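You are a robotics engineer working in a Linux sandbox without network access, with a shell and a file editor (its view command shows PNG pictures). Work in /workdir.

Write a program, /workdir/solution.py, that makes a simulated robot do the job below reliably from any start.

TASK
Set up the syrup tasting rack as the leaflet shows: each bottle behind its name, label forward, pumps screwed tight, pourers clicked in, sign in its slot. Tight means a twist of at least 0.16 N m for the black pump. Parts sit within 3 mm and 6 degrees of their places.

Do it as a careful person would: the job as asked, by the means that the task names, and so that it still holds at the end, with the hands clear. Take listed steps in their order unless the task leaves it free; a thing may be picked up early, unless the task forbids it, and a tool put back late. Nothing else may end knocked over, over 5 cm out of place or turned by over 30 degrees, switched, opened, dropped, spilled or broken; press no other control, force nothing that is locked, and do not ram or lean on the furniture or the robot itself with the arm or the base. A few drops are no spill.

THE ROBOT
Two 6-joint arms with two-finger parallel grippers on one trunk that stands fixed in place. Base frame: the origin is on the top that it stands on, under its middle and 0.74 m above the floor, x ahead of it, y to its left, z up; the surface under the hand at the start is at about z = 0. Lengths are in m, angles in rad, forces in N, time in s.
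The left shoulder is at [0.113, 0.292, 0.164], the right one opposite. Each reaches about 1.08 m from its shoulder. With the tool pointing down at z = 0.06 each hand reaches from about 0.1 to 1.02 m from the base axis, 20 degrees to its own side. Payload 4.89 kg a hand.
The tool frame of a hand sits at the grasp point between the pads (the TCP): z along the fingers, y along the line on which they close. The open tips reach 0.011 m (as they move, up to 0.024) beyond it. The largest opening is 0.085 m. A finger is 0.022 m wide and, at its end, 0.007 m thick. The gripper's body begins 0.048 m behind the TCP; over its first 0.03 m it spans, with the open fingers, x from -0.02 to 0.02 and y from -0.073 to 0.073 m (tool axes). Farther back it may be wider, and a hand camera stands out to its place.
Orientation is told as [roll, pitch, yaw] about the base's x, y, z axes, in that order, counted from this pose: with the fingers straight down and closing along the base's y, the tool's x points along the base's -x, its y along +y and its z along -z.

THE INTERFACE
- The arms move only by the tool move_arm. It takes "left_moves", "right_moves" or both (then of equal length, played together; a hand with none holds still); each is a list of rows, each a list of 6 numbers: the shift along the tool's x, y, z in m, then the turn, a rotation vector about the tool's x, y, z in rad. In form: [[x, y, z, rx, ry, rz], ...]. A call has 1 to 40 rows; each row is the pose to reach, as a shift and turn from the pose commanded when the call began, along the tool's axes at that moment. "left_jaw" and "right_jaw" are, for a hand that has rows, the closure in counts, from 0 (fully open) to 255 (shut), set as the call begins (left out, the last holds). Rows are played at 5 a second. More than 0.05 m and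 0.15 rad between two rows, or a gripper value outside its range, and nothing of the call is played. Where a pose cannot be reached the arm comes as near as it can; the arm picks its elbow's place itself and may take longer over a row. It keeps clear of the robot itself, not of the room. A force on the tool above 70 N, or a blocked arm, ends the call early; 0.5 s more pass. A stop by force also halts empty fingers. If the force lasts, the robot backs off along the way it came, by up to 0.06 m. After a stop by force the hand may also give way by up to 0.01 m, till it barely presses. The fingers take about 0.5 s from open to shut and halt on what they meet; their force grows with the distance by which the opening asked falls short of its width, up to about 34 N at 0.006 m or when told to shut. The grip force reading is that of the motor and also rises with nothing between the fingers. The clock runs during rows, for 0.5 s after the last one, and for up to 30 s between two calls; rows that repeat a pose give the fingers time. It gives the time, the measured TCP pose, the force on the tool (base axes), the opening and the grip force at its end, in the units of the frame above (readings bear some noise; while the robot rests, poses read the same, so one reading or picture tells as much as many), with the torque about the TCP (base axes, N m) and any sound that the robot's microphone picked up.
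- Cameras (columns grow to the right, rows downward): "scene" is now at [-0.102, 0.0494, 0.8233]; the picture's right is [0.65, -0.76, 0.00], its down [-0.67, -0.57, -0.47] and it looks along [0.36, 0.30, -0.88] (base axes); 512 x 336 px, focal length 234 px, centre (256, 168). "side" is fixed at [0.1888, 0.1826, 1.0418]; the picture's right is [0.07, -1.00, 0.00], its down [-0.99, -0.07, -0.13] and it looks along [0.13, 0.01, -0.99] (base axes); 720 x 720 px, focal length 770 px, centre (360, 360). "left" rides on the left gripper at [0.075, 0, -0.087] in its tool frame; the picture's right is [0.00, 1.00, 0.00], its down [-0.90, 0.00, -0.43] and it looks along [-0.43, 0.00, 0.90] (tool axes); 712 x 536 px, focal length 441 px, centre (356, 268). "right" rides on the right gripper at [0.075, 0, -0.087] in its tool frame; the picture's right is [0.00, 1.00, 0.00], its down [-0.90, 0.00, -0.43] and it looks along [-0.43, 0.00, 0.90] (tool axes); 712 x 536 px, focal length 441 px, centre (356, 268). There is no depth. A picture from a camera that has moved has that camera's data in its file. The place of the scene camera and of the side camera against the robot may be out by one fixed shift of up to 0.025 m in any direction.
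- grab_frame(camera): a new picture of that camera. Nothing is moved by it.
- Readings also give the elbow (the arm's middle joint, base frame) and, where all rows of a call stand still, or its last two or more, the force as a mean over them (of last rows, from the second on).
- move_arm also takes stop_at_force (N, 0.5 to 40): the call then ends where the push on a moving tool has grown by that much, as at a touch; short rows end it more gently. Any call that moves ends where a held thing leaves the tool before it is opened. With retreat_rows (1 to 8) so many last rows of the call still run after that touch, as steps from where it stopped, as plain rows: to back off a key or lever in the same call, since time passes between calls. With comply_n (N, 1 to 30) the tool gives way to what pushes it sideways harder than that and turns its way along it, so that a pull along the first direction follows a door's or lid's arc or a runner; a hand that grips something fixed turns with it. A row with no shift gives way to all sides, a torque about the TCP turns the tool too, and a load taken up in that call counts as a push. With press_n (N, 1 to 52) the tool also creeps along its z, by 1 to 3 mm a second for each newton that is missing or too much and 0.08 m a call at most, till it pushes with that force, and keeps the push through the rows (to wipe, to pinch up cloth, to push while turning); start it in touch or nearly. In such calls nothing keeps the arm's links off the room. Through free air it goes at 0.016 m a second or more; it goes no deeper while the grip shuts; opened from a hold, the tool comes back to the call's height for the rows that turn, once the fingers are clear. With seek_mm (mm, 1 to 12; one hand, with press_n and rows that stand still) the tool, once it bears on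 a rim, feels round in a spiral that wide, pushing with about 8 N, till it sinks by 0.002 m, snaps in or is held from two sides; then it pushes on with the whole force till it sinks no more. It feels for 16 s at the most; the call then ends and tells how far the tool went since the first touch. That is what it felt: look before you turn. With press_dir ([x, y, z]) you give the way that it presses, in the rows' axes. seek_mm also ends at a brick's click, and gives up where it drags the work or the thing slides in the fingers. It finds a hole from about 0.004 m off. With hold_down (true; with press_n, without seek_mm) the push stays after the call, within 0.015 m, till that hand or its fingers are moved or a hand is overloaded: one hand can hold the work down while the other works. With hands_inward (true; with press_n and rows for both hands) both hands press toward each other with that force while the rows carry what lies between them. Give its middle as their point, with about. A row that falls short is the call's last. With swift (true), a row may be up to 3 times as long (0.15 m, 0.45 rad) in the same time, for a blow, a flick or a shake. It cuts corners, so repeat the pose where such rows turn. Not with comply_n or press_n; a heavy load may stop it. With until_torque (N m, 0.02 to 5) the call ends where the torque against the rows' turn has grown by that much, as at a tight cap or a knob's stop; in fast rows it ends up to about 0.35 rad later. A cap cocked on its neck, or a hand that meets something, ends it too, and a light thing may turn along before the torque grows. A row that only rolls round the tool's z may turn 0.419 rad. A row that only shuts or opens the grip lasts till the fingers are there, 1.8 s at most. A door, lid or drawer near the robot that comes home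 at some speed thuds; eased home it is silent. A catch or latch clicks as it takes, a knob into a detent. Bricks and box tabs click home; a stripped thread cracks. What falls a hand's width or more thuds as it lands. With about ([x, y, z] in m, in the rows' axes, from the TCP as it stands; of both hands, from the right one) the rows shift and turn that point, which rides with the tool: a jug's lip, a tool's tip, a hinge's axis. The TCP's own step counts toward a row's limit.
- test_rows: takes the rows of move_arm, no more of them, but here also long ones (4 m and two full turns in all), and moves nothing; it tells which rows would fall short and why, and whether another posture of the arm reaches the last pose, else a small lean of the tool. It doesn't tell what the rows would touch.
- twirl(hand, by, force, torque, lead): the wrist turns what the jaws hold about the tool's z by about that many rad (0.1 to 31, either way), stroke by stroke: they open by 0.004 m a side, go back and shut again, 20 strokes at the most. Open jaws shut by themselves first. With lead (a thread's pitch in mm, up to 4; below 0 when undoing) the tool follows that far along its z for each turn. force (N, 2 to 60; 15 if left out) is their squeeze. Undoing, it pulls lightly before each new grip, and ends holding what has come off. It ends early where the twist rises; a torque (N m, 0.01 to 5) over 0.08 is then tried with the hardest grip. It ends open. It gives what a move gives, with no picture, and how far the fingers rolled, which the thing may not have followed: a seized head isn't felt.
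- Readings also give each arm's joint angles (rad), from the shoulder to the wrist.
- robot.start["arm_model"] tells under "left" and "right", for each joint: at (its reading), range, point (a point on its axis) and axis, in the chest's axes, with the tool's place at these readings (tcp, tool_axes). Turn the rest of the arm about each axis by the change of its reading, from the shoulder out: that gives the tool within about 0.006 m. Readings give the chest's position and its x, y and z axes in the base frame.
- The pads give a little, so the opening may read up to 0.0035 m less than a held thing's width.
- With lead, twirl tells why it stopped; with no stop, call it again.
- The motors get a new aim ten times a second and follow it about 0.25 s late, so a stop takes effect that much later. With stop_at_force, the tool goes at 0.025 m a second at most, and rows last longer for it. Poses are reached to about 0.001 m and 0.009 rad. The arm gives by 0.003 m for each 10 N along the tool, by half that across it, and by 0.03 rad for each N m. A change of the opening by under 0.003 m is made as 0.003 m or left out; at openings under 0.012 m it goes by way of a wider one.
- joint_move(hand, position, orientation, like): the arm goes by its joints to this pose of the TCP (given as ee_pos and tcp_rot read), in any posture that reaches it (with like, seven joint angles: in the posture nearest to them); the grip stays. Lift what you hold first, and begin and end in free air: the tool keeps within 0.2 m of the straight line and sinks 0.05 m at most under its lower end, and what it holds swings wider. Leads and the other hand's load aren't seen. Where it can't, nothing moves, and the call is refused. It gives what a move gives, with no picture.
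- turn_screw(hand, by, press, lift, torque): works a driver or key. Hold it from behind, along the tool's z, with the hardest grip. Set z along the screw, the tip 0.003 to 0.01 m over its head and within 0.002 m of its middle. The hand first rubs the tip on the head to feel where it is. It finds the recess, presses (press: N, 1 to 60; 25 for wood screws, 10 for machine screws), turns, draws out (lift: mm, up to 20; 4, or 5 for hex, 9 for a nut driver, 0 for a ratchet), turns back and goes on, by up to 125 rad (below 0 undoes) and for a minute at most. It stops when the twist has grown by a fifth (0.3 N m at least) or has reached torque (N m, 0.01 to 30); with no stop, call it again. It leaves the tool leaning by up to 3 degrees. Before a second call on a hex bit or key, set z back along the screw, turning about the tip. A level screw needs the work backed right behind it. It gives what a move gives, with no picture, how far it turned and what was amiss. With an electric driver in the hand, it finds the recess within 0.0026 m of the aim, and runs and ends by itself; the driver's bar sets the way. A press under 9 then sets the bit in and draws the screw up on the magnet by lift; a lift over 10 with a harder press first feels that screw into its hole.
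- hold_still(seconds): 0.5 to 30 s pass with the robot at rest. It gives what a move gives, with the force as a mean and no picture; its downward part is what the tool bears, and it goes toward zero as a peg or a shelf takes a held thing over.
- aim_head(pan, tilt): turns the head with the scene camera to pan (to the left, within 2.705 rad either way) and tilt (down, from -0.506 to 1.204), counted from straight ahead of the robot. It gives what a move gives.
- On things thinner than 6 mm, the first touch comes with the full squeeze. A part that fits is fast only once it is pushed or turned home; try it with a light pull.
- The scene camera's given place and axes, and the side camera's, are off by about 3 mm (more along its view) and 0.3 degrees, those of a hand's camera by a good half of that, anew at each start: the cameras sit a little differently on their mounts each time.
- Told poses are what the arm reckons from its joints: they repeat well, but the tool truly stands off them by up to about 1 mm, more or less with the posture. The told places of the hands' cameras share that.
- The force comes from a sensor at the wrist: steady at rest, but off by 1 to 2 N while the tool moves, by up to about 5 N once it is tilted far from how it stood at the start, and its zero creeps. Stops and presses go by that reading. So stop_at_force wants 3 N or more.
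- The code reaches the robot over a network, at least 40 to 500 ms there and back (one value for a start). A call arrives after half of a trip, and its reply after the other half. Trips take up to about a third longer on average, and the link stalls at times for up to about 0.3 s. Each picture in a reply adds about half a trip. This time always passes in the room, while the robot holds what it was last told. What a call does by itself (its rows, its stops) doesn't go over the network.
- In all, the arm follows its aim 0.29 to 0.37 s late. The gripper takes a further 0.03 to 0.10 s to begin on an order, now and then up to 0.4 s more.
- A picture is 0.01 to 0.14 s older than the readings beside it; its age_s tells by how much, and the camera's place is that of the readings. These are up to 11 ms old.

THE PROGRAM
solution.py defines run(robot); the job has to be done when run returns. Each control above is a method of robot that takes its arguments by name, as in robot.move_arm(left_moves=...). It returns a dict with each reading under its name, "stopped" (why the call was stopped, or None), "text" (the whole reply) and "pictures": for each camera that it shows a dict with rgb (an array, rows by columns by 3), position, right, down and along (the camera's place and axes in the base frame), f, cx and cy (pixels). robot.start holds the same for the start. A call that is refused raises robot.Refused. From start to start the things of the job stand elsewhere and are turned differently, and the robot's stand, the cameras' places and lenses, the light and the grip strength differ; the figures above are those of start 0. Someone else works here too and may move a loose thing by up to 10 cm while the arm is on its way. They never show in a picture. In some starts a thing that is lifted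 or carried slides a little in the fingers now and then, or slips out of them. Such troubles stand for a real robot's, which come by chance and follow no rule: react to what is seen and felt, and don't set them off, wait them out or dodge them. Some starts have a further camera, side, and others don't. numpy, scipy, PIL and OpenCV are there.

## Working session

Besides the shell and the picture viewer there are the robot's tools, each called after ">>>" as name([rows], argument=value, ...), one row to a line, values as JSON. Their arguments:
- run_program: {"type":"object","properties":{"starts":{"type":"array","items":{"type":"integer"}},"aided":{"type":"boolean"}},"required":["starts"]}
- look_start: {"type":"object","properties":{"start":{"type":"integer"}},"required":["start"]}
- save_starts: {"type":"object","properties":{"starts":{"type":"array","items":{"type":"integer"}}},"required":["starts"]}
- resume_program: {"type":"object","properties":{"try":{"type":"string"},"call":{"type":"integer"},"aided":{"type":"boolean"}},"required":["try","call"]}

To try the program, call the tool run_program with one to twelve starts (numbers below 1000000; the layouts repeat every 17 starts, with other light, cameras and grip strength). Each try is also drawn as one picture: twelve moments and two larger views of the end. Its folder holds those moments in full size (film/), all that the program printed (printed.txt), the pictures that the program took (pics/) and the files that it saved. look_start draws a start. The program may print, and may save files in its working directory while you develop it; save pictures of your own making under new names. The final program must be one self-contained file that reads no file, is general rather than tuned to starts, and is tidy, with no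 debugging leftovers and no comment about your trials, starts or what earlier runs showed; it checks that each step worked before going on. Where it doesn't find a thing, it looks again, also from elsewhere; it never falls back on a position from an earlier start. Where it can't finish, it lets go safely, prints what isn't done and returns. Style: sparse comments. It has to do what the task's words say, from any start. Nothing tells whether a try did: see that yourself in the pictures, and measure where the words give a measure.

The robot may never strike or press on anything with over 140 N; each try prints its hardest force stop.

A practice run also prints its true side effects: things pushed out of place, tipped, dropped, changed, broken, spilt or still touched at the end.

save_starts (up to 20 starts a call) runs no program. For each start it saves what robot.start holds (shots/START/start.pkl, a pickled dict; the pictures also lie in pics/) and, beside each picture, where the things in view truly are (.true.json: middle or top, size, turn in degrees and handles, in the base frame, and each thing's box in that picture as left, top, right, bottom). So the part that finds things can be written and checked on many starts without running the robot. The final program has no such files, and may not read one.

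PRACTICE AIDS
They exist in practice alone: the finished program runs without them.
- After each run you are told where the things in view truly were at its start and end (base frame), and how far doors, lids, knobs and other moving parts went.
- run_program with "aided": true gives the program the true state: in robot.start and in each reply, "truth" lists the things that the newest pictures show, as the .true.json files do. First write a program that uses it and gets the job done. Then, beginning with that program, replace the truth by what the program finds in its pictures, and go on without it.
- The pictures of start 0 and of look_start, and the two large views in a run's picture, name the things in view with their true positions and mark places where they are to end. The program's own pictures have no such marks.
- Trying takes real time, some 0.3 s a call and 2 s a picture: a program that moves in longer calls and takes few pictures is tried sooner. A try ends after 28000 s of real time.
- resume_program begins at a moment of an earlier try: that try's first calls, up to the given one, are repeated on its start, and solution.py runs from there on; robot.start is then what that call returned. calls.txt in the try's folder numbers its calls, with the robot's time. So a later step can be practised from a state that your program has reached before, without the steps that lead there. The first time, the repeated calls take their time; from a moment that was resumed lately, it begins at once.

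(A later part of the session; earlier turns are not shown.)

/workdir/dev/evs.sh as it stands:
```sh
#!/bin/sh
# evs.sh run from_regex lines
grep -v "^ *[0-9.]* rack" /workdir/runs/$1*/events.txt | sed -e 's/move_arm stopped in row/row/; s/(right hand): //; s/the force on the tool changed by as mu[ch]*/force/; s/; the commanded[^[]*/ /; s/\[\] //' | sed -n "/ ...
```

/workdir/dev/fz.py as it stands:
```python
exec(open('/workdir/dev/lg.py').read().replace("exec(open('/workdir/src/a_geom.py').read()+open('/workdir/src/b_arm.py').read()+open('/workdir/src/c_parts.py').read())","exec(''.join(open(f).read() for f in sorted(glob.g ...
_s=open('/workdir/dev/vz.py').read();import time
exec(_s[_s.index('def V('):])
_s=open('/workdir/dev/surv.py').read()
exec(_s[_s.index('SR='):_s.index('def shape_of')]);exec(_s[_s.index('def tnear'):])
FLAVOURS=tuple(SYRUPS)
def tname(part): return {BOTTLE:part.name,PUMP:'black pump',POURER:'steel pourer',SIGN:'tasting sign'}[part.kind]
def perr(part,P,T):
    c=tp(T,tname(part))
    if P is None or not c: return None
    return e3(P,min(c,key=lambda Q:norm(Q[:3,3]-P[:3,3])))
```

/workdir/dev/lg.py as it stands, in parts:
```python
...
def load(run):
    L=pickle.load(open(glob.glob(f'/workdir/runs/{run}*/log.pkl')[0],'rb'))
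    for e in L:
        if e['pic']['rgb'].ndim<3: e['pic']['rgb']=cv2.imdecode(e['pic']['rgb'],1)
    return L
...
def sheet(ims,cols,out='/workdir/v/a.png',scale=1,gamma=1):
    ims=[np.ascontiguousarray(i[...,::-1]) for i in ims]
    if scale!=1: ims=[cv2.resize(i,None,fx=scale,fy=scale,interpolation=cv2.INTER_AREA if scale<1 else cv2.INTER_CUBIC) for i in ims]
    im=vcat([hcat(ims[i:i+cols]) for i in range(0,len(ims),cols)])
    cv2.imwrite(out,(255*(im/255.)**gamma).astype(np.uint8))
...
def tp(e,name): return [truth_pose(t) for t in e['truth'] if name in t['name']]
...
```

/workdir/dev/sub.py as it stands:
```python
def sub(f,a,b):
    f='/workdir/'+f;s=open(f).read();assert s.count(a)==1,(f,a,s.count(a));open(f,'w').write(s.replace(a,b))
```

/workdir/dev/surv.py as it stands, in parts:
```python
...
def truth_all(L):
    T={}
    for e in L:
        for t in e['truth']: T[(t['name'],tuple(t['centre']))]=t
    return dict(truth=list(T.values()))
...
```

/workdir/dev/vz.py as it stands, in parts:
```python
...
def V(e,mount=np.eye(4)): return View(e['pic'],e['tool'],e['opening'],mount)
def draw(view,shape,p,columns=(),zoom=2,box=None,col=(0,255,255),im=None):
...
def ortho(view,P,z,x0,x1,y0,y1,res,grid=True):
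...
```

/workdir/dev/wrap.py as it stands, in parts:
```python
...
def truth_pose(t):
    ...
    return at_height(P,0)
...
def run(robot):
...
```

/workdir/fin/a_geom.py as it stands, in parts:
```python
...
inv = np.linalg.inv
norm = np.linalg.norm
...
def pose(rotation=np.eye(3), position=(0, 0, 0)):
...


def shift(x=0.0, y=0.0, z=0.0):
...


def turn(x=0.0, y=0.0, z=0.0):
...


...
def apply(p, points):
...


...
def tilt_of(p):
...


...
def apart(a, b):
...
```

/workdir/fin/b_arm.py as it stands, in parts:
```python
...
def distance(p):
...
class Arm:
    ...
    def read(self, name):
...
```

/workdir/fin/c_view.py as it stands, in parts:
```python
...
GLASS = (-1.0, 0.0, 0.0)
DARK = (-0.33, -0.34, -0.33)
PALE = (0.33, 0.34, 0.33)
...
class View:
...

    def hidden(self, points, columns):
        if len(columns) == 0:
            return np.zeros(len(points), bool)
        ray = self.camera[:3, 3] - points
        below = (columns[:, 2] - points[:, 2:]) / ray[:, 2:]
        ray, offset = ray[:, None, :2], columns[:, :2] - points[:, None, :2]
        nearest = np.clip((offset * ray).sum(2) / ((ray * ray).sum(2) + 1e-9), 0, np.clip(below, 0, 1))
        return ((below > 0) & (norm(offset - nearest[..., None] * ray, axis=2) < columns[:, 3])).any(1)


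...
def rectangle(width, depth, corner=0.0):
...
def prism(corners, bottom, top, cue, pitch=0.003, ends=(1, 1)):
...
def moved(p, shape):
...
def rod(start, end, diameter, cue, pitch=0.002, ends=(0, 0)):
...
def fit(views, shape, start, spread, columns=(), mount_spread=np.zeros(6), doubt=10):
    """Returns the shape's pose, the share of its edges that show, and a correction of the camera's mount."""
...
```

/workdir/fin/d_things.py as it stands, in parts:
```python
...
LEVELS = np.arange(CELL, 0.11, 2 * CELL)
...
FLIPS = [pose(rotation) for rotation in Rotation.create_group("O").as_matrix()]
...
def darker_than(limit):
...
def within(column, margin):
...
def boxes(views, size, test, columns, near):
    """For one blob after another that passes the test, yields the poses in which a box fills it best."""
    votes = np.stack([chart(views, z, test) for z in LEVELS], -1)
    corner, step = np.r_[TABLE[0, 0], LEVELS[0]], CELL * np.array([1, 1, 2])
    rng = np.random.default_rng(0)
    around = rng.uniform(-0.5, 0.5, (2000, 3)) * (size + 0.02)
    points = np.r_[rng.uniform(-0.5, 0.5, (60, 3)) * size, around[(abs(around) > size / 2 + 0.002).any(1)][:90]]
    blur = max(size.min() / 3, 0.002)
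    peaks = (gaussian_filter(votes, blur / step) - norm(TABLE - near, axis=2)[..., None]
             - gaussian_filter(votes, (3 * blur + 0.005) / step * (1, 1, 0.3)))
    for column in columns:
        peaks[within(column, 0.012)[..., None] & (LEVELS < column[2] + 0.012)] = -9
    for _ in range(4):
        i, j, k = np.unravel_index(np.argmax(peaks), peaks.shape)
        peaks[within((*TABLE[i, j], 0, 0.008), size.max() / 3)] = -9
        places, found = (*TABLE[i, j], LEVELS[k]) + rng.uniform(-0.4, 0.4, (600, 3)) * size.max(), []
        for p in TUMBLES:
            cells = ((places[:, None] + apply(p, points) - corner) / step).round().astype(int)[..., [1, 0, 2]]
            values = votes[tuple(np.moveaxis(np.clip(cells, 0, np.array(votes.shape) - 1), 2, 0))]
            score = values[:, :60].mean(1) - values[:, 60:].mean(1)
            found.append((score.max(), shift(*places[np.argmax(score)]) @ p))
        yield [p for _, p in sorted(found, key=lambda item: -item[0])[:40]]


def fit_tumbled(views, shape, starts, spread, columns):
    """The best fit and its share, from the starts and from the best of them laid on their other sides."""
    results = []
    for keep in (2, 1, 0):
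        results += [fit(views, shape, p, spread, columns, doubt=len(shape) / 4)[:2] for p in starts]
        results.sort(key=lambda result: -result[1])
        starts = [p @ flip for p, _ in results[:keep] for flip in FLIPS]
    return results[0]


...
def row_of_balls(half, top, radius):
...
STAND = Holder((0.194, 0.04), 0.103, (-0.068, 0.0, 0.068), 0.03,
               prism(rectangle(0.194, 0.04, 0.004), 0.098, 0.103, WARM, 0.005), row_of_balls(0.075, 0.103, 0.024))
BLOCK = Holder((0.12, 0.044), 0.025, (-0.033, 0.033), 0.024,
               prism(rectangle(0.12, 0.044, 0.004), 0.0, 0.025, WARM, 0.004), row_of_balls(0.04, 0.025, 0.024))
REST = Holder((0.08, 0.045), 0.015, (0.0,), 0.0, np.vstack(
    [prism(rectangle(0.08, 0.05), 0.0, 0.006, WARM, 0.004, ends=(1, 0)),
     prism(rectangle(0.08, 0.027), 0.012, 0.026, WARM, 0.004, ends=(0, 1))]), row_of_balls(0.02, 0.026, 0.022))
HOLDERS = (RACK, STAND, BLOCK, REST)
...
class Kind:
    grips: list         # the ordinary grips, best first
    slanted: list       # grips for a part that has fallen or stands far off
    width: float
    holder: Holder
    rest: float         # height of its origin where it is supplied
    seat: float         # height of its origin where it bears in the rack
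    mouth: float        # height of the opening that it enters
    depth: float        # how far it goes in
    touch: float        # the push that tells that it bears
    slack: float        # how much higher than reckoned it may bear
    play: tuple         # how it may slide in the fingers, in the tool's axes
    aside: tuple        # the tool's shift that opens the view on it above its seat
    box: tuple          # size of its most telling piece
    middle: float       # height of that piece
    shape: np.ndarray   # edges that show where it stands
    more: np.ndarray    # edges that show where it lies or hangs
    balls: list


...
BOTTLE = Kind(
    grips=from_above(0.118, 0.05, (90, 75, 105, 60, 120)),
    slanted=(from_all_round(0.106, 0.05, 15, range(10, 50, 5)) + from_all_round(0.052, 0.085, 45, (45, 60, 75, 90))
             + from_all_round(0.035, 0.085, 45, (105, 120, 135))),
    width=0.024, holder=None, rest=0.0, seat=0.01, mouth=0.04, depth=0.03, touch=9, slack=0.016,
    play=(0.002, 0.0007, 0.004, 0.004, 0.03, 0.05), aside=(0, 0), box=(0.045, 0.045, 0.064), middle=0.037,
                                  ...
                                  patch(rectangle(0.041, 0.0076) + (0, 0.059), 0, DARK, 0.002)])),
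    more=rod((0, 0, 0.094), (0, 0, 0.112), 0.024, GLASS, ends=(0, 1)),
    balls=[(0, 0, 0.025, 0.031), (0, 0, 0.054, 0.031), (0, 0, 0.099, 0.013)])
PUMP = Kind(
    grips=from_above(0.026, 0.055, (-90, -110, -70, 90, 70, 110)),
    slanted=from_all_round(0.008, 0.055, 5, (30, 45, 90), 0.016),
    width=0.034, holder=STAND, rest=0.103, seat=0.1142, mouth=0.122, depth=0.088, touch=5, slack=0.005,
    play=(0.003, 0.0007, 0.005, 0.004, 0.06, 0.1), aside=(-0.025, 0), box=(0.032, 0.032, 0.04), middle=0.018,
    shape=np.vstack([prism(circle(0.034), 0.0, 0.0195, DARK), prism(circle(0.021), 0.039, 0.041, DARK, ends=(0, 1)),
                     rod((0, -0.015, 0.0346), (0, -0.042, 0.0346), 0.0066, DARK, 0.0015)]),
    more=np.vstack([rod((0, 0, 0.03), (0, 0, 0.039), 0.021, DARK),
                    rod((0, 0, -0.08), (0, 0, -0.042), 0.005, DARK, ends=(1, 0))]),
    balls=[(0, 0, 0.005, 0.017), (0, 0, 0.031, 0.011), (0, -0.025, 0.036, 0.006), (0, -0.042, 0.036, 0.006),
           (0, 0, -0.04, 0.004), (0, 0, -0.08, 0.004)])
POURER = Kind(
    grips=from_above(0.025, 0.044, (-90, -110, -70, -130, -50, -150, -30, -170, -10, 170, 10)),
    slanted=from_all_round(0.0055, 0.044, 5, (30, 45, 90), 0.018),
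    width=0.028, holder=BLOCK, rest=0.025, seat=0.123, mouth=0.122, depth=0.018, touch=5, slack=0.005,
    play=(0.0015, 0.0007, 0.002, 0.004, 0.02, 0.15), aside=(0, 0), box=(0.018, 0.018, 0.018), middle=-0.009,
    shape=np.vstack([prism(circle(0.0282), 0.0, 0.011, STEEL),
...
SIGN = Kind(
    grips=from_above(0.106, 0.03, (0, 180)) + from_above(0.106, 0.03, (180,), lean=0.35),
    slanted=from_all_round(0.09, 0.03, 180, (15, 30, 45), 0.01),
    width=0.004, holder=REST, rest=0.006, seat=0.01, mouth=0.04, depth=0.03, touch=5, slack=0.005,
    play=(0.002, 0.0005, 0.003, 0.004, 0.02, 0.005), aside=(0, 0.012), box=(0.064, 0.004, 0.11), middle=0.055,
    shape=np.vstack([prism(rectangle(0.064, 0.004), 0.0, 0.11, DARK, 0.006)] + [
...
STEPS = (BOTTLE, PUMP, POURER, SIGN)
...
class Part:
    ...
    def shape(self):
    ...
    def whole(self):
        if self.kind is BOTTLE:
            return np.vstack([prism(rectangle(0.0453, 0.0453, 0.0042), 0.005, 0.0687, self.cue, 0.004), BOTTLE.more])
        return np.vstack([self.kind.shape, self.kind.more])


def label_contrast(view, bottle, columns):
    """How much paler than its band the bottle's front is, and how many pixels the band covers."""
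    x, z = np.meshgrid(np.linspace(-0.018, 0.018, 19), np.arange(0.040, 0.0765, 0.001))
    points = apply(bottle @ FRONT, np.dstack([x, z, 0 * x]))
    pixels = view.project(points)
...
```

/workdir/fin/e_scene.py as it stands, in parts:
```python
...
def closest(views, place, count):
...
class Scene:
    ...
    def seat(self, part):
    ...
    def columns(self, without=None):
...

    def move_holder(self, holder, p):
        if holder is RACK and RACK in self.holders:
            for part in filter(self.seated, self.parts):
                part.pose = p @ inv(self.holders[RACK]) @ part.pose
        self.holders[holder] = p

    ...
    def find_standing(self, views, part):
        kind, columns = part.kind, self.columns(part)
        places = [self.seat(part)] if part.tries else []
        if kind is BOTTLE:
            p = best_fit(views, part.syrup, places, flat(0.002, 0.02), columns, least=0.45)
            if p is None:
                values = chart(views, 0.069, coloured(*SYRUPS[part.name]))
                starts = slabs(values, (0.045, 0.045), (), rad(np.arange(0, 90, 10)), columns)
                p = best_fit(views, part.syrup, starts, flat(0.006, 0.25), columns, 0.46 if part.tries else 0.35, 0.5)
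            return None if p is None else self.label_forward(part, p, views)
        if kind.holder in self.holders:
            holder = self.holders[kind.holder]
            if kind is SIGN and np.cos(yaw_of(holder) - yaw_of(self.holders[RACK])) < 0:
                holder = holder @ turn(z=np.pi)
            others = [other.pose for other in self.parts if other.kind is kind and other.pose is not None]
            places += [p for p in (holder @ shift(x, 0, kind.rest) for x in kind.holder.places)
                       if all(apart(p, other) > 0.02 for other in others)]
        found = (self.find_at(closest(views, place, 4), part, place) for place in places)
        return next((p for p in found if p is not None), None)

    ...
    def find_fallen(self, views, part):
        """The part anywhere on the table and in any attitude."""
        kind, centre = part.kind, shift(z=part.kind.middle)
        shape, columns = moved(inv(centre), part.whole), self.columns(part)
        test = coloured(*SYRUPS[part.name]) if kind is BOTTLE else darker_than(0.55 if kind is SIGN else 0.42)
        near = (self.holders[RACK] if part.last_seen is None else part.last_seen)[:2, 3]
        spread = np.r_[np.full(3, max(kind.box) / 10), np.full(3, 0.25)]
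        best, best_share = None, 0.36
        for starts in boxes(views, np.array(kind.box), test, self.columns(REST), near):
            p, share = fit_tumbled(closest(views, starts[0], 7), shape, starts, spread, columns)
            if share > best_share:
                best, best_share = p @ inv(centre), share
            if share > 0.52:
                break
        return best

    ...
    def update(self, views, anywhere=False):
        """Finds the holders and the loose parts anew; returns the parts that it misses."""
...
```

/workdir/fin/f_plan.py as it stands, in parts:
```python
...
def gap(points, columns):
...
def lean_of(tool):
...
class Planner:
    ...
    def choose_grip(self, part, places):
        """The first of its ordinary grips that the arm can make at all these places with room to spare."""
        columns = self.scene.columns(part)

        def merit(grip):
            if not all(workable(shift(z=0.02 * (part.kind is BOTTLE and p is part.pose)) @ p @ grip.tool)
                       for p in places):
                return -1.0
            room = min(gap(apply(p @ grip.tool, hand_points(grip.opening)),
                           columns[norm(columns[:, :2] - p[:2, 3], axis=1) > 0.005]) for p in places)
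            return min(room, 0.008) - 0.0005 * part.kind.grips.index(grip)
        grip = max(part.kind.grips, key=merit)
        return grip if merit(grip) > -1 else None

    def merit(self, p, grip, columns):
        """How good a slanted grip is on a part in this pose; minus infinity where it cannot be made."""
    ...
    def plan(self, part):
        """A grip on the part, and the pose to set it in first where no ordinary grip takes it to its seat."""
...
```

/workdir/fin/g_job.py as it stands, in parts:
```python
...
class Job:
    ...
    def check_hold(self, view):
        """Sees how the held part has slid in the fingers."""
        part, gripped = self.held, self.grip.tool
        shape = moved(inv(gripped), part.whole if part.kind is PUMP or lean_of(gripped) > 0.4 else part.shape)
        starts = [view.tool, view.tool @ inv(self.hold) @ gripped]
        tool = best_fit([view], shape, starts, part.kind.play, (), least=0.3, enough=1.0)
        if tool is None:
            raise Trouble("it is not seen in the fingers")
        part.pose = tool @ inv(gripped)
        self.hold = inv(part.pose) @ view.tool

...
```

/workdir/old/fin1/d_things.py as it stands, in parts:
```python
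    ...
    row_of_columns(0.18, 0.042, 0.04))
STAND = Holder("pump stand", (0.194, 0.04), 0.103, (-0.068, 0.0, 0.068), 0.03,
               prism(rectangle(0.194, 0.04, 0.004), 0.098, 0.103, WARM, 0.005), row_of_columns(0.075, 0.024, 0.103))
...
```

```bash
cd /workdir && cat > dev/t_prof.py <<'EOF'
exec(open('dev/fz.py').read())
import cProfile,pstats
def scene(r):
    L=load(r);sc=Scene();sc.update([V(e) for e in L[:7]])
    L=[e for e in L if e['part']=='dropped'] if r[:3]=='025' else L[-13:-7]
    views=[V(e,sc.mount) for e in L]
    for p in sc.parts: p.tries=1
    sc.update(views);return sc,views,truth_all(L)
if __name__=='__main__':
    sc,views,T=scene('025_start124');p=sc.parts[1];sc.parts[0].pose=None
    cProfile.run('P=sc.find_fallen(views,p)','/tmp/prof');pstats.Stats('/tmp/prof').sort_stats('tottime').print_stats(8)
    F=pickle.load(open('cache/fallen.pkl','rb'));TP=[v for k,v in F.items() if k[0]=='025_start124'][1]
    TP=TP if isinstance(TP,np.ndarray) else TP[0]
    for Q in (P,TP): print(Q[:3,3]*1000,Q[:3,2],fit(views,p.whole,Q,(.002,)*3+(.03,)*3,sc.columns(p),doubt=len(p.whole)/4)[1])
    c=shift(*apply(TP,(0,0,.05)))@shift(z=-.0)
    sheet([draw(v,p.whole,TP,sc.columns(p),zoom=3,box=(55,55,0),im=draw(v,p.whole,P,sc.columns(p),zoom=3,col=(255,0,0))) for v in views],4)
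EOF
OMP_NUM_THREADS=1 python dev/t_prof.py | cut -c1-150
```

```text
Sun Dec 27 20:24:41 2026    /tmp/prof

         15326213 function calls in 74.045 seconds

   Ordered by: internal time
   List reduced from 219 to 8 due to restriction <8>

   ncalls  tottime  percall  cumtime  percall filename:lineno(function)
   370310   14.471    0.000   14.471    0.000 {method 'reduce' of 'numpy.ufunc' objects}
    29568   11.229    0.000   52.671    0.002 <string>:358(contrasts)
    29568    8.008    0.000   17.093    0.001 <string>:291(hidden)
      448    6.519    0.015   38.108    0.085 <string>:394(search)
    88836    6.473    0.000    6.473    0.000 {remap}
        5    4.116    0.823    8.010    1.602 <string>:508(boxes)
   118037    2.757    0.000    2.757    0.000 {built-in method numpy.asanyarray}


[414.7  49.2  23.2] [-0.5  0.9 -0. ] 0.38248743506290467
[382.1 115.2  25.8] [ 0.5 -0.9 -0. ] 0.34267635235547245
```

View /workdir/v/a.png

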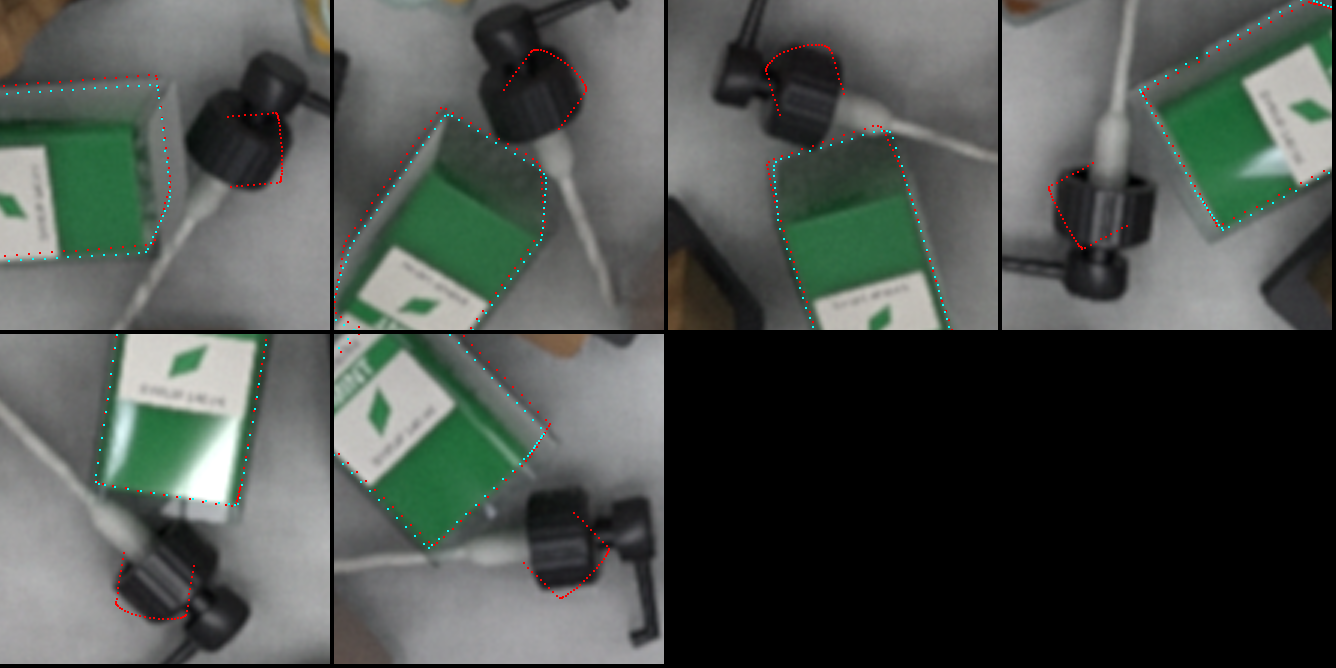

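```bash
cd /workdir && cat > dev/t_whole.py <<'EOF'
exec(open('dev/fz.py').read())
F=pickle.load(open('cache/fallen.pkl','rb'))
OFF={BOTTLE:(0,0,.056),PUMP:(0,-.014,-.0195),POURER:(0,-.0015,.02),SIGN:(0,0,.055)}
def cases(kind):
    for r in sorted({k[0] for k in F}):
        L=load(r);L=[e for e in L if e['part']=='dropped'] if r[:3]=='025' else L[-13:-7]
        T=truth_all(L);views=[V(e,e['mount']) for e in L]
        for k,v in F.items():
            if k[0]!=r: continue
            P=v if isinstance(v,np.ndarray) else v[0]
            t=min(T['truth'],key=lambda t:norm(np.array(t['centre'])-k[1]));part=[p for p in Scene().parts if tname(p) in t['name']][0]
            if part.kind is kind: yield r,part,P,views
if __name__=='__main__':
    octo=np.array([(25,20.3),(20.3,25),(-20.3,25),(-25,20.3),(-25,-20.3),(-20.3,-25),(20.3,-25),(25,-20.3)])/1000
    C=list(cases(BOTTLE));ims=[]
    for r,part,P,views in C:
        syr=prism(rectangle(0.0453,0.0453,0.0042),0.005,0.0687,part.cue,0.004)
        S={'syr':syr,'glassR':prism(octo,0,.075,GLASS,.004,ends=(1,0)),'glassD':prism(octo,0,.075,DARK,.004,ends=(1,0)),
           'neck':BOTTLE.more,'neckD':rod((0,0,.094),(0,0,.112),.024,DARK,ends=(0,1)),'neckP':rod((0,0,.094),(0,0,.112),.024,PALE,ends=(0,1)),'label':BOTTLE.shape}
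        o=''
        for n,s in S.items():
            if n=='label':
                Q=max((P@turn(z=k*np.pi/2) for k in range(4)),key=lambda Q:fit(views,s,Q,(.0005,)*3+(.01,)*3)[1]);P=Q
            o+=' %s %2d'%(n,100*fit(views,s,P,(.0005,)*3+(.01,)*3)[1])
        print(r[-3:],'%-9s'%part.name,o)
        Pc=P@shift(z=.055)
        ims+=[draw(v,moved(shift(z=-.055),np.vstack([S['glassD'],S['neck']])),Pc,zoom=2,box=(75,75,0)) for v in closest(views,P,2)]
    sheet(ims,6,scale=.8)
EOF
OMP_NUM_THREADS=1 python dev/t_whole.py
```

```text
114 blueberry  syr 63 glassR 56 glassD 52 neck 83 neckD 81 neckP  6 label 22
115 blueberry  syr 43 glassR 51 glassD 47 neck 53 neckD 47 neckP  4 label 86
122 rose       syr 65 glassR 57 glassD 58 neck 55 neckD 49 neckP 58 label 74
124 rose       syr 70 glassR 60 glassD 62 neck 64 neckD 57 neckP 21 label 43
124 mint       syr 37 glassR 50 glassD 48 neck 43 neckD 32 neckP 10 label 88
126 mint       syr 48 glassR 73 glassD 71 neck 71 neckD 64 neckP 14 label 88
127 rose       syr 75 glassR 43 glassD 42 neck 53 neckD 50 neckP 54 label 54
128 mint       syr 53 glassR 59 glassD 53 neck 52 neckD 35 neckP 47 label 91
```

View /workdir/v/a.png

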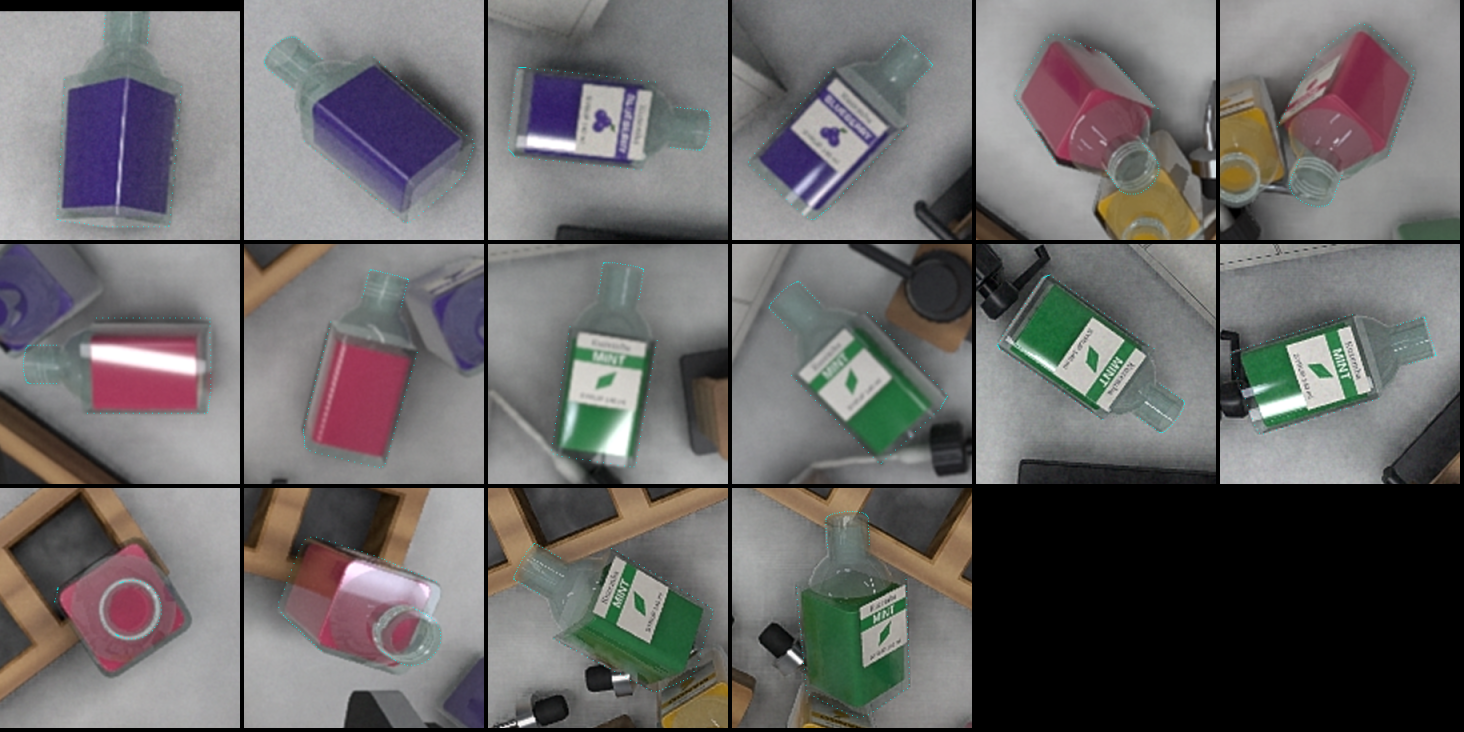

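```bash
cd /workdir && ls fin && wc -l fin/*.py
```

```text
a_geom.py
b_arm.py
c_view.py
d_things.py
e_scene.py
f_plan.py
g_job.py
   73 fin/a_geom.py
  161 fin/b_arm.py
  194 fin/c_view.py
  300 fin/d_things.py
  154 fin/e_scene.py
  112 fin/f_plan.py
  297 fin/g_job.py
 1291 total
```

```bash
cd /workdir && python - <<'EOF'
exec(open('/workdir/dev/sub.py').read())
sub('fin/c_view.py','''    def hidden(self, points, columns):
        if len(columns) == 0:
            return np.zeros(len(points), bool)
        ray = self.camera[:3, 3] - points
        below = (columns[:, 2] - points[:, 2:]) / ray[:, 2:]
        ray, offset = ray[:, None, :2], columns[:, :2] - points[:, None, :2]
        nearest = np.clip((offset * ray).sum(2) / ((ray * ray).sum(2) + 1e-9), 0, np.clip(below, 0, 1))
        return ((below > 0) & (norm(offset - nearest[..., None] * ray, axis=2) < columns[:, 3])).any(1)
''','''    def blocking(self, points, columns, margin=0.0):
        """For each point, which columns stand between it and the camera."""
        ray = self.camera[:3, 3] - points
        below = (columns[:, 2] - points[:, 2:]) / np.maximum(ray[:, 2:], 1e-3)
        ray, offset = ray[:, None, :2], columns[:, :2] - points[:, None, :2]
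        nearest = np.clip((offset * ray).sum(2) / ((ray * ray).sum(2) + 1e-9), 0, np.clip(below, 0, 1))
        return (below > 0) & (norm(offset - nearest[..., None] * ray, axis=2) < columns[:, 3] + margin)

    def hidden(self, points, columns):
        if len(columns) == 0 or len(points) == 0:
            return np.zeros(len(points), bool)
        foot = np.r_[points[:, :2].mean(0), points[:, 2].min()]
        near = self.blocking(foot[None], columns, norm(points - foot, axis=1).max())[0]
        return self.blocking(points, columns[near]).any(1)
''')
T='fin/d_things.py'
sub(T,'''    more=rod((0, 0, 0.094), (0, 0, 0.112), 0.024, GLASS, ends=(0, 1)),
''','''    more=np.vstack([prism(rectangle(0.05, 0.05, 0.007), 0.0, 0.075, GLASS, 0.005, ends=(1, 0)),
                    rod((0, 0, 0.094), (0, 0, 0.112), 0.024, GLASS, ends=(0, 1))]),
''')
sub(T,'''    more=np.vstack([rod((0, 0, 0.03), (0, 0, 0.039), 0.021, DARK),
                    rod((0, 0, -0.08), (0, 0, -0.042), 0.005, DARK, ends=(1, 0))]),
''','''    more=np.vstack([rod((0, 0, 0.03), (0, 0, 0.039), 0.021, DARK), rod((0, 0, -0.08), (0, 0, -0.03), 0.005, PALE, 0.005)]),
''')
sub(T,"# edges that show where it lies or hangs","# further edges that show where it lies")
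sub(T,'''        if self.kind is BOTTLE:
            return np.vstack([prism(rectangle(0.0453, 0.0453, 0.0042), 0.005, 0.0687, self.cue, 0.004), BOTTLE.more])
        return np.vstack([self.kind.shape, self.kind.more])
''','''        if self.kind is BOTTLE:
            syrup = prism(rectangle(0.0453, 0.0453, 0.0042), 0.005, 0.0687, self.cue, 0.005)
            return np.vstack([syrup, BOTTLE.shape[::2], BOTTLE.more])
        return np.vstack([self.kind.shape, self.kind.more])

    @property
    def hanging(self):
        return np.vstack([self.shape, DIP_TUBE]) if self.kind is PUMP else self.shape
''')
sub(T,'''POURER = Kind(''','''DIP_TUBE = rod((0, 0, -0.08), (0, 0, -0.042), 0.005, DARK, ends=(1, 0))
POURER = Kind(''')
sub('fin/g_job.py',"part.whole if part.kind is PUMP or lean_of(gripped) > 0.4 else part.shape","part.hanging if self.grip in part.kind.grips else part.whole")
sub('fin/e_scene.py','''            if share > best_share:
                best, best_share = p @ inv(centre), share
            if share > 0.52:
                break
''','''            p = p @ inv(centre)
            if share > best_share and all(apart(p, other) > 0.015 for other in self.like(part)):
                best, best_share = p, share
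            if best_share > 0.5:
                break
''')
sub('fin/e_scene.py','''            others = [other.pose for other in self.parts if other.kind is kind and other.pose is not None]
''','')
sub('fin/e_scene.py',"for other in others)]","for other in self.like(part))]")
sub('fin/e_scene.py','''    def move_holder(self''','''    def like(self, part):
        return [other.pose for other in self.parts if other.kind is part.kind and other.pose is not None]

    def move_holder(self''')
EOF
cat > dev/t_one.py <<'EOF'
# offline: find_fallen for each fallen part, the others at their true poses.  args: shard kinds
exec(open('dev/fz.py').read())
F=pickle.load(open('cache/fallen.pkl','rb'))
OFF={BOTTLE:(0,0,.056),PUMP:(0,-.014,-.0195),POURER:(0,-.0015,.02),SIGN:(0,0,.055)}
def scenes():
    for r in sorted({k[0] for k in F}):
        L=load(r);T0=truth_all(L[:7]);L=[e for e in L if e['part']=='dropped'] if r[:3]=='025' else L[-13:-7]
        T=truth_all(L);views=[V(e,e['mount']) for e in L];sc=Scene();s0=Scene()
        for h,n in zip(HOLDERS,('rack','pump stand','block','rest')):
            if tp(T,n): sc.holders[h]=tp(T,n)[0]
            if tp(T0,n): s0.holders[h]=tp(T0,n)[0]
        for t in T0['truth']:
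            c=[p for p in s0.parts if tname(p) in t['name'] and p.pose is None]
            if c: c[0].pose=truth_pose(t)
        odd=[]
        for t in T['truth']:
            c=[p for p in sc.parts if tname(p) in t['name'] and p.pose is None]
            if not c: continue
            k=[k for k in F if k[0]==r and norm(np.array(k[1])-t['centre'])<.002]
            if k:
                v=F[k[0]];c[0].pose=v if isinstance(v,np.ndarray) else v[0];odd.append((c[0],t))
            else: c[0].pose=truth_pose(t)
        for p,q in zip(sc.parts,s0.parts): p.last_seen=q.pose
        yield r,sc,s0,views,odd
if __name__=='__main__':
    _ft=fit_tumbled;FS=[]
    def fit_tumbled(*a):
        r=_ft(*a);FS.append(int(r[1]*100));return r
    n=0
    for r,sc,s0,views,odd in scenes():
        for p,t in odd:
            if 'bpos'[STEPS.index(p.kind)] not in sys.argv[2]: continue
            n+=1
            if n%2!=int(sys.argv[1]): continue
            TP,p.pose=p.pose,None;FS.clear();t0=time.time();P=sc.find_fallen(views,p)
            tr=fit(views,p.whole,TP,(.002,)*3+(.04,)*3,sc.columns(p),doubt=len(p.whole)/4)[1];p.pose=TP
            d=None if P is None else (round(1000*norm(apply(P,OFF[p.kind])-t['centre']),1),int(np.degrees(np.arccos(np.clip(P[:3,2]@TP[:3,2],-1,1)))))
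            print(r[-3:],'%-16s'%p.name,'%3.0fs'%(time.time()-t0),FS,'true %d'%(100*tr),'err',d and '%.1fmm %ddeg'%d,'tilt',t['tilt'],flush=True)
EOF
cat > dev/par.sh <<'EOF'
#!/bin/sh
cd /workdir; export OMP_NUM_THREADS=1; s=$1; shift
timeout 570 python $s 0 "$@" > /tmp/a0 2>&1 & timeout 570 python $s 1 "$@" > /tmp/a1 2>&1; wait; cat /tmp/a0 /tmp/a1
EOF
chmod +x dev/par.sh; dev/par.sh dev/t_one.py bpos | sort -k2,3
```

```text
114 blueberry         67s [46, 45, 46, 46] true 46 err 1.1mm 0deg tilt 90
115 blueberry         69s [46, 46, 46, 46] true 46 err 1.9mm 0deg tilt 90
123 blueberry pourer  50s [33, 24, 24, 22] true 45 err None tilt 58
124 blueberry pourer  57s [25, 25, 22, 23] true 28 err None tilt 41
125 blueberry pourer  56s [25, 38, 21, 28] true 33 err 34.1mm 85deg tilt 90
126 blueberry pourer  55s [27, 30, 29, 31] true 50 err None tilt 90
121 caramel pump      44s [47, 22, 49, 18] true 49 err 1.3mm 0deg tilt 34
122 caramel pump      17s [64] true 64 err 1.2mm 0deg tilt 90
124 caramel pump      18s [65] true 65 err 0.9mm 0deg tilt 90
127 caramel pump      49s [48, 21, 48, 49] true 48 err 1.9mm 2deg tilt 90
126 mango pump        16s [53] true 53 err 1.1mm 0deg tilt 90
128 mint              22s [56] true 56 err 1.7mm 0deg tilt 77
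126 mint              23s [62] true 62 err 0.9mm 0deg tilt 90
124 mint              82s [48, 48, 48, 48] true 48 err 1.8mm 0deg tilt 90
121 mint pourer       47s [24, 25, 25, 25] true 35 err None tilt 40
122 mint pourer       48s [25, 26, 23, 50] true 50 err 0.5mm 0deg tilt 89
128 mint pourer       17s [62] true 62 err 1.0mm 0deg tilt 90
122 rose              21s [52] true 52 err 1.2mm 0deg tilt 34
124 rose              25s [54] true 54 err 0.6mm 0deg tilt 90
127 rose              78s [46, 46, 46, 46] true 43 err 37.6mm 178deg tilt 0
121 sign              18s [74] true 74 err 0.9mm 0deg tilt 76
128 sign              18s [71] true 71 err 0.8mm 0deg tilt 77
122 sign              31s [43, 62] true 62 err 2.3mm 0deg tilt 94
126 sign              34s [48, 54] true 38 err 0.6mm 179deg tilt 90
127 sign              48s [42, 45, 56] true 56 err 2.0mm 0deg tilt 94
```

```bash
cd /workdir && head -8 runs/023_start113/printed.txt | cut -c1-150; echo; head -8 runs/023_start119/printed.txt | cut -c1-150; dev/evs.sh 023_start119 "== mint pourer" 12;  dev/evs.sh 023_start113 "== blueberry pourer" 12
```

```text
mango pump: it is not seen in the fingers
caramel pump: it is not where it was
caramel pump: it is not where it was
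caramel pump: the fingers did not close on it
caramel pump: it is not where it was
caramel pump: it is not where it was
caramel pump: it is not where it was
blueberry pourer: stopped in row 17 (right hand): the held thing left the tool; the commanded pose is now the measured one

blueberry: there is no room to set it nearer
mint pourer: it is not where it was
mint pourer: stopped in row 1 (right hand): the held thing left the tool; the commanded pose is now the measured one
mint pourer: it is not where it was
mint pourer: it is not where it was
mint pourer: stopped in row 9 (right hand): the held thing left the tool; the commanded pose is now the measured one
mint pourer: it is not where it was
blueberry pourer: the fingers did not close on it
 894.8 == mint pourer call 490
 901.2 recheck raised it is not where it was
 901.2 inspect raised it is not where it was
 940.1 update True 4 mount [ 0.2  1.9  0.9 -0.1  0.1 -0.1] pic 59
 948.5 recheck False [-212.2  -51.2   87.4  166.1    0. ] pic 60
 948.5 inspect [  -0.4    1.8  -10.6 -166.4]
 959.4    call 528 row 1 the held thing left the tool; the comma [248.7 339.7 145.9] [-1.3, 0.4, 0.9]
 996.6 update True 4 mount [ 0.2  1.9  0.9 -0.1  0.1 -0.1] pic 66
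1005.3 recheck raised it is not where it was
1005.3 inspect raised it is not where it was
1044.4 update True 4 mount [ 0.2  1.9  0.9 -0.1  0.1 -0.1] pic 73
1053.5 recheck False [-212.4  -52.1   86.3  133.5    0. ] pic 74
1028.0 == blueberry pourer call 567
1034.2 recheck False [ 143.9    3.1   -7.7 -165.3    0. ] pic 89
1034.2 inspect [  -0.6    3.1   -8.7 -164.8]
1045.5    call 578 row 17 the held thing left the tool; the comm [175.7 204.9 145.7] [0.2, -0.2, 0.3]
1087.1 update False 4 mount [-0.7 -0.1 -0.6 -0.2 -0.   0.1] ['caramel pump'] pic 95
1102.2 recheck True [ 58.9  -1.7   0.  120.4   0. ] pic 96
1110.8 recheck raised it is not where it was
1150.8 update True 4 mount [-0.7 -0.1 -0.6 -0.2 -0.   0.1] pic 103
1158.3 recheck False [ 147.8    4.9   -5.  -154.4    0. ] pic 104
1158.3 inspect [   3.7    4.6   -6.  -153.9]
1169.2    call 642 row 6 the held thing left the tool; the comma [173.  200.7 148.2] [0.4, -0.3, 0.9]
1207.3 update True 4 mount [-0.7 -0.1 -0.6 -0.2 -0.   0.1] pic 110
```

```bash
cd /workdir && cat > dev/t_pl.py <<'EOF'
__name__='x';exec(open('dev/t_one.py').read())
ims=[]
for r,sc,s0,views,odd in scenes():
    for p,t in odd:
        if p.kind is not POURER: continue
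        TP,p.pose=p.pose,None;c=apply(TP,(0,0,-.009))
        o=[int(1000*np.median([norm(s[:3,3]-c) for s in st])) for st in boxes(views,np.array(POURER.box),darker_than(.42),sc.columns(REST),p.last_seen[:2,3])]
        print(r,p.name,o,'room %d'%(1000*gap([(*c[:2],0)],sc.columns(REST))),'moved %d'%(1000*apart(TP,p.last_seen)),flush=True);p.pose=TP
        ims+=[draw(v,moved(shift(z=-.015),p.whole),TP@shift(z=.015),zoom=2,box=(55,55,0)) for v in closest(views,TP,2)]
sheet(ims,7,scale=.9)
EOF
OMP_NUM_THREADS=1 python dev/t_pl.py
```

```text
025_start121 mint pourer [67, 112, 175, 100] room 4 moved 35
025_start122 mint pourer [146, 179, 165, 4] room 9 moved 58
025_start123 blueberry pourer [34, 151, 206, 232] room -28 moved 136
025_start124 blueberry pourer [135, 65, 183, 248] room 23 moved 91
025_start125 blueberry pourer [217, 3, 123, 268] room 15 moved 60
025_start126 blueberry pourer [125, 94, 130, 134] room 8 moved 107
025_start128 mint pourer [2, 135, 133, 228] room 26 moved 46
025_start128 blueberry pourer [56, 133, 200, 134] room -11 moved 125
```

View /workdir/v/a.png

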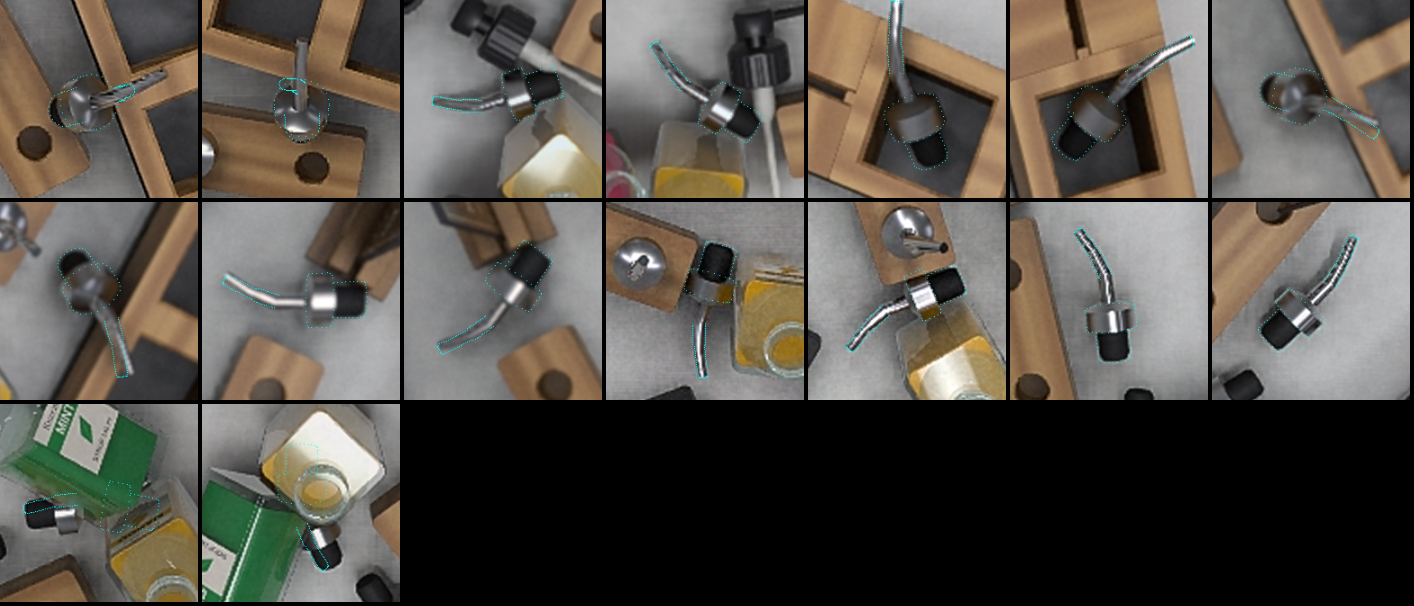

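```bash
cd /workdir && python - <<'EOF'
exec(open('dev/fz.py').read())
L=load('025_start128');T=truth_all(L[:7])
for t in T['truth']:
    if t['name'] in('pump stand','pourer block','sign rest','tasting rack','leaflet'): print(t['name'],t['size'])
views=[V(e,e['mount']) for e in L[:7]];P=tp(T,'pump stand')[0]
sheet([ortho(v,P,0.004,-.14,.14,-.08,.08,.0007) for v in closest(views,P,3)],3)
EOF
```

```text
tasting rack [0.444, 0.084, 0.04]
pourer block [0.12, 0.044, 0.025]
sign rest [0.08, 0.05, 0.026]
pump stand [0.064, 0.2, 0.103]
leaflet [0.42, 0.193, 0.265]
```

```bash
cd /workdir && python - <<'EOF'
exec(open('/workdir/dev/sub.py').read())
T='fin/d_things.py'
sub(T,'''WARM, 0.005), row_of_balls(0.075, 0.103, 0.024))''','''WARM, 0.005),
               row_of_balls(0.075, 0.103, 0.024) + row_of_balls(0.075, 0.012, 0.037))''')
sub(T,'''        peaks[within(column, 0.012)[..., None] & (LEVELS < column[2] + 0.012)] = -9
    for _ in range(4):
''','''        peaks[within(column, 0.006)[..., None] & (LEVELS < column[2] + 0.015)] = -9
    for _ in range(6):
''')
sub(T,"size.max() / 3)] = -9","size.max() / 2)] = -9")
sub(T,'''    for keep in (2, 1, 0):
        results += [fit(views, shape, p, spread, columns, doubt=len(shape) / 4)[:2] for p in starts]
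        results.sort(key=lambda result: -result[1])
        starts = [p @ flip for p, _ in results[:keep] for flip in FLIPS]
    return results[0]
''','''    for keep in (2, 1, 0):
        results += [fit(views, shape, p, spread, columns, doubt=len(shape) / 4)[:2] for p in starts if tilt_of(p) < 2]
        results.sort(key=lambda result: -result[1] * (tilt_of(result[0]) < 2))
        starts = [p @ flip for p, share in results[:keep] for flip in FLIPS if share > 0.25]
    return results[0]
''')
sub('fin/e_scene.py',"test, self.columns(REST), near)","test, self.columns(REST if kind is SIGN else None), near)")
sub('fin/e_scene.py',"if best_share > 0.5:","if best_share > (0.52 if kind is SIGN else 0.44):")
EOF
dev/par.sh dev/t_one.py bpos | sort -k2,3
```

```text
114 blueberry         17s [46] true 46 err 1.1mm 0deg tilt 90
115 blueberry         18s [46] true 46 err 1.9mm 0deg tilt 90
123 blueberry pourer  45s [35, 22, 24, 22, 22, 19] true 45 err None tilt 58
124 blueberry pourer  46s [18, 23, 21, 30, 20, 21] true 28 err None tilt 41
125 blueberry pourer  40s [35, 22, 20, 20, 21, 19] true 33 err None tilt 90
126 blueberry pourer  33s [30, 30, 50] true 50 err 1.7mm 0deg tilt 90
128 blueberry pourer  50s [36, 18, 29, 23, 21, 37] true 42 err 291.5mm 46deg tilt 90
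121 caramel pump      14s [47] true 49 err 203.3mm 122deg tilt 34
122 caramel pump      16s [64] true 64 err 1.2mm 0deg tilt 90
124 caramel pump      16s [65] true 65 err 0.9mm 0deg tilt 90
127 caramel pump      14s [48] true 48 err 0.6mm 0deg tilt 90
126 mango pump        14s [53] true 53 err 1.1mm 0deg tilt 90
128 mint              18s [56] true 56 err 1.7mm 0deg tilt 77
124 mint              22s [48] true 48 err 1.8mm 0deg tilt 90
126 mint              22s [62] true 62 err 0.9mm 0deg tilt 90
121 mint pourer       49s [20, 24, 20, 20, 27, 35] true 35 err None tilt 40
122 mint pourer       44s [21, 22, 20, 31, 50] true 50 err 0.5mm 0deg tilt 89
128 mint pourer       15s [62] true 62 err 1.0mm 0deg tilt 90
127 rose              16s [44] true 43 err 0.9mm 1deg tilt 0
122 rose              19s [52] true 52 err 1.2mm 0deg tilt 34
124 rose              23s [54] true 54 err 0.6mm 0deg tilt 90
128 sign              17s [71] true 71 err 0.8mm 0deg tilt 77
121 sign              18s [74] true 74 err 0.9mm 0deg tilt 76
126 sign              26s [48, 54] true 38 err 0.6mm 179deg tilt 90
122 sign              32s [43, 62] true 62 err 2.3mm 0deg tilt 94
127 sign              41s [42, 45, 56] true 56 err 2.0mm 0deg tilt 94
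```

```bash
cd /workdir && cat > dev/t_plan.py <<'EOF'
__name__='x';exec(open('dev/t_one.py').read())
n=0
for r,sc,s0,views,odd in scenes():
    n+=1
    if n%2!=int(sys.argv[1]): continue
    pl=Planner(s0);pl.scene=sc;keep=[p.pose for p in sc.parts]
    for p,t in odd:
        TP=p.pose
        for q,q0 in zip(sc.parts,s0.parts):
            if q is not p: q.pose=sc.seat(q) if STEPS.index(q.kind)<STEPS.index(p.kind) or q.kind is p.kind else q0.pose
        o='';t0=time.time()
        for k in range(3):
            try: g,goal=pl.plan(p)
            except Trouble as e: o+=' NONE';break
            if goal is None: o+=' ordinary';break
            o+=' [z%d slant %d lean %d>%d tilt %d m %.0f %.0f]'%(g.tool[2,3]*1000,np.degrees(lean_of(g.tool)),np.degrees(lean_of(p.pose@g.tool)),np.degrees(lean_of(goal@g.tool)),np.degrees(tilt_of(goal)),1000*pl.merit(p.pose,g,sc.columns(p)),1000*pl.merit(goal,g,sc.columns(p)))
            p.pose=goal
            if p.kind is not BOTTLE and p.standing: break
        print(r[-3:],'%-16s'%p.name,'tilt %d r %.2f %.0fs'%(t['tilt'],distance(TP),time.time()-t0),o,flush=True)
        for q,P in zip(sc.parts,keep): q.pose=P
EOF
dev/par.sh dev/t_plan.py | sort -k2,3
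```

```text
114 blueberry        tilt 90 r 0.93 0s  NONE
115 blueberry        tilt 90 r 0.65 0s  [z31 slant 104 lean 13>13 tilt 91 m -2 16] [z60 slant 45 lean 46>45 tilt 0 m 4 10] ordinary
123 blueberry pourer tilt 58 r 0.65 2s  NONE
124 blueberry pourer tilt 41 r 0.56 2s  NONE
125 blueberry pourer tilt 90 r 0.48 2s  NONE
126 blueberry pourer tilt 90 r 0.67 3s  NONE
128 blueberry pourer tilt 90 r 0.68 3s  [z5 slant 90 lean 6>6 tilt 86 m 16 17] [z18 slant 45 lean 41>45 tilt 0 m 11 10]
121 caramel pump     tilt 34 r 0.45 0s  [z21 slant 29 lean 3>29 tilt 0 m 14 13]
122 caramel pump     tilt 90 r 0.62 2s  [z8 slant 90 lean 1>1 tilt 89 m 11 18] [z19 slant 45 lean 44>45 tilt 0 m 7 10]
124 caramel pump     tilt 90 r 0.64 3s  [z8 slant 90 lean 10>10 tilt 90 m 15 16] [z19 slant 45 lean 45>45 tilt 0 m 4 10]
127 caramel pump     tilt 90 r 0.51 2s  [z8 slant 89 lean 4>4 tilt 90 m -11 17] [z19 slant 45 lean 45>45 tilt 0 m -8 10]
126 mango pump       tilt 90 r 0.77 2s  [z8 slant 89 lean 17>17 tilt 89 m 15 15] [z19 slant 45 lean 44>45 tilt 0 m 10 10]
124 mint             tilt 90 r 0.62 0s  NONE
126 mint             tilt 90 r 0.72 0s  [z31 slant 104 lean 14>14 tilt 90 m 2 16] [z60 slant 45 lean 45>45 tilt 0 m -6 10] ordinary
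128 mint             tilt 77 r 0.70 1s  [z29 slant 119 lean 42>42 tilt 77 m -6 11] [z60 slant 45 lean 32>45 tilt 0 m -10 10] ordinary
121 mint pourer      tilt 40 r 0.61 0s  [z18 slant 45 lean 5>45 tilt 0 m 4 10]
122 mint pourer      tilt 89 r 0.65 2s  [z5 slant 90 lean 0>0 tilt 90 m 18 18] [z18 slant 45 lean 45>45 tilt 0 m -6 10]
128 mint pourer      tilt 90 r 0.61 2s  NONE
122 rose             tilt 34 r 0.76 2s  [z116 slant 29 lean 2>29 tilt 0 m 18 13] ordinary
124 rose             tilt 90 r 0.71 1s  [z52 slant 89 lean 3>3 tilt 89 m 17 17] [z60 slant 45 lean 44>45 tilt 0 m -0 10] ordinary
127 rose             tilt 0 r 0.82 0s  ordinary
121 sign             tilt 76 r 0.44 0s  NONE
122 sign             tilt 94 r 0.46 0s  NONE
126 sign             tilt 90 r 0.35 0s  NONE
127 sign             tilt 94 r 0.43 0s  NONE
128 sign             tilt 77 r 0.45 0s  NONE
```

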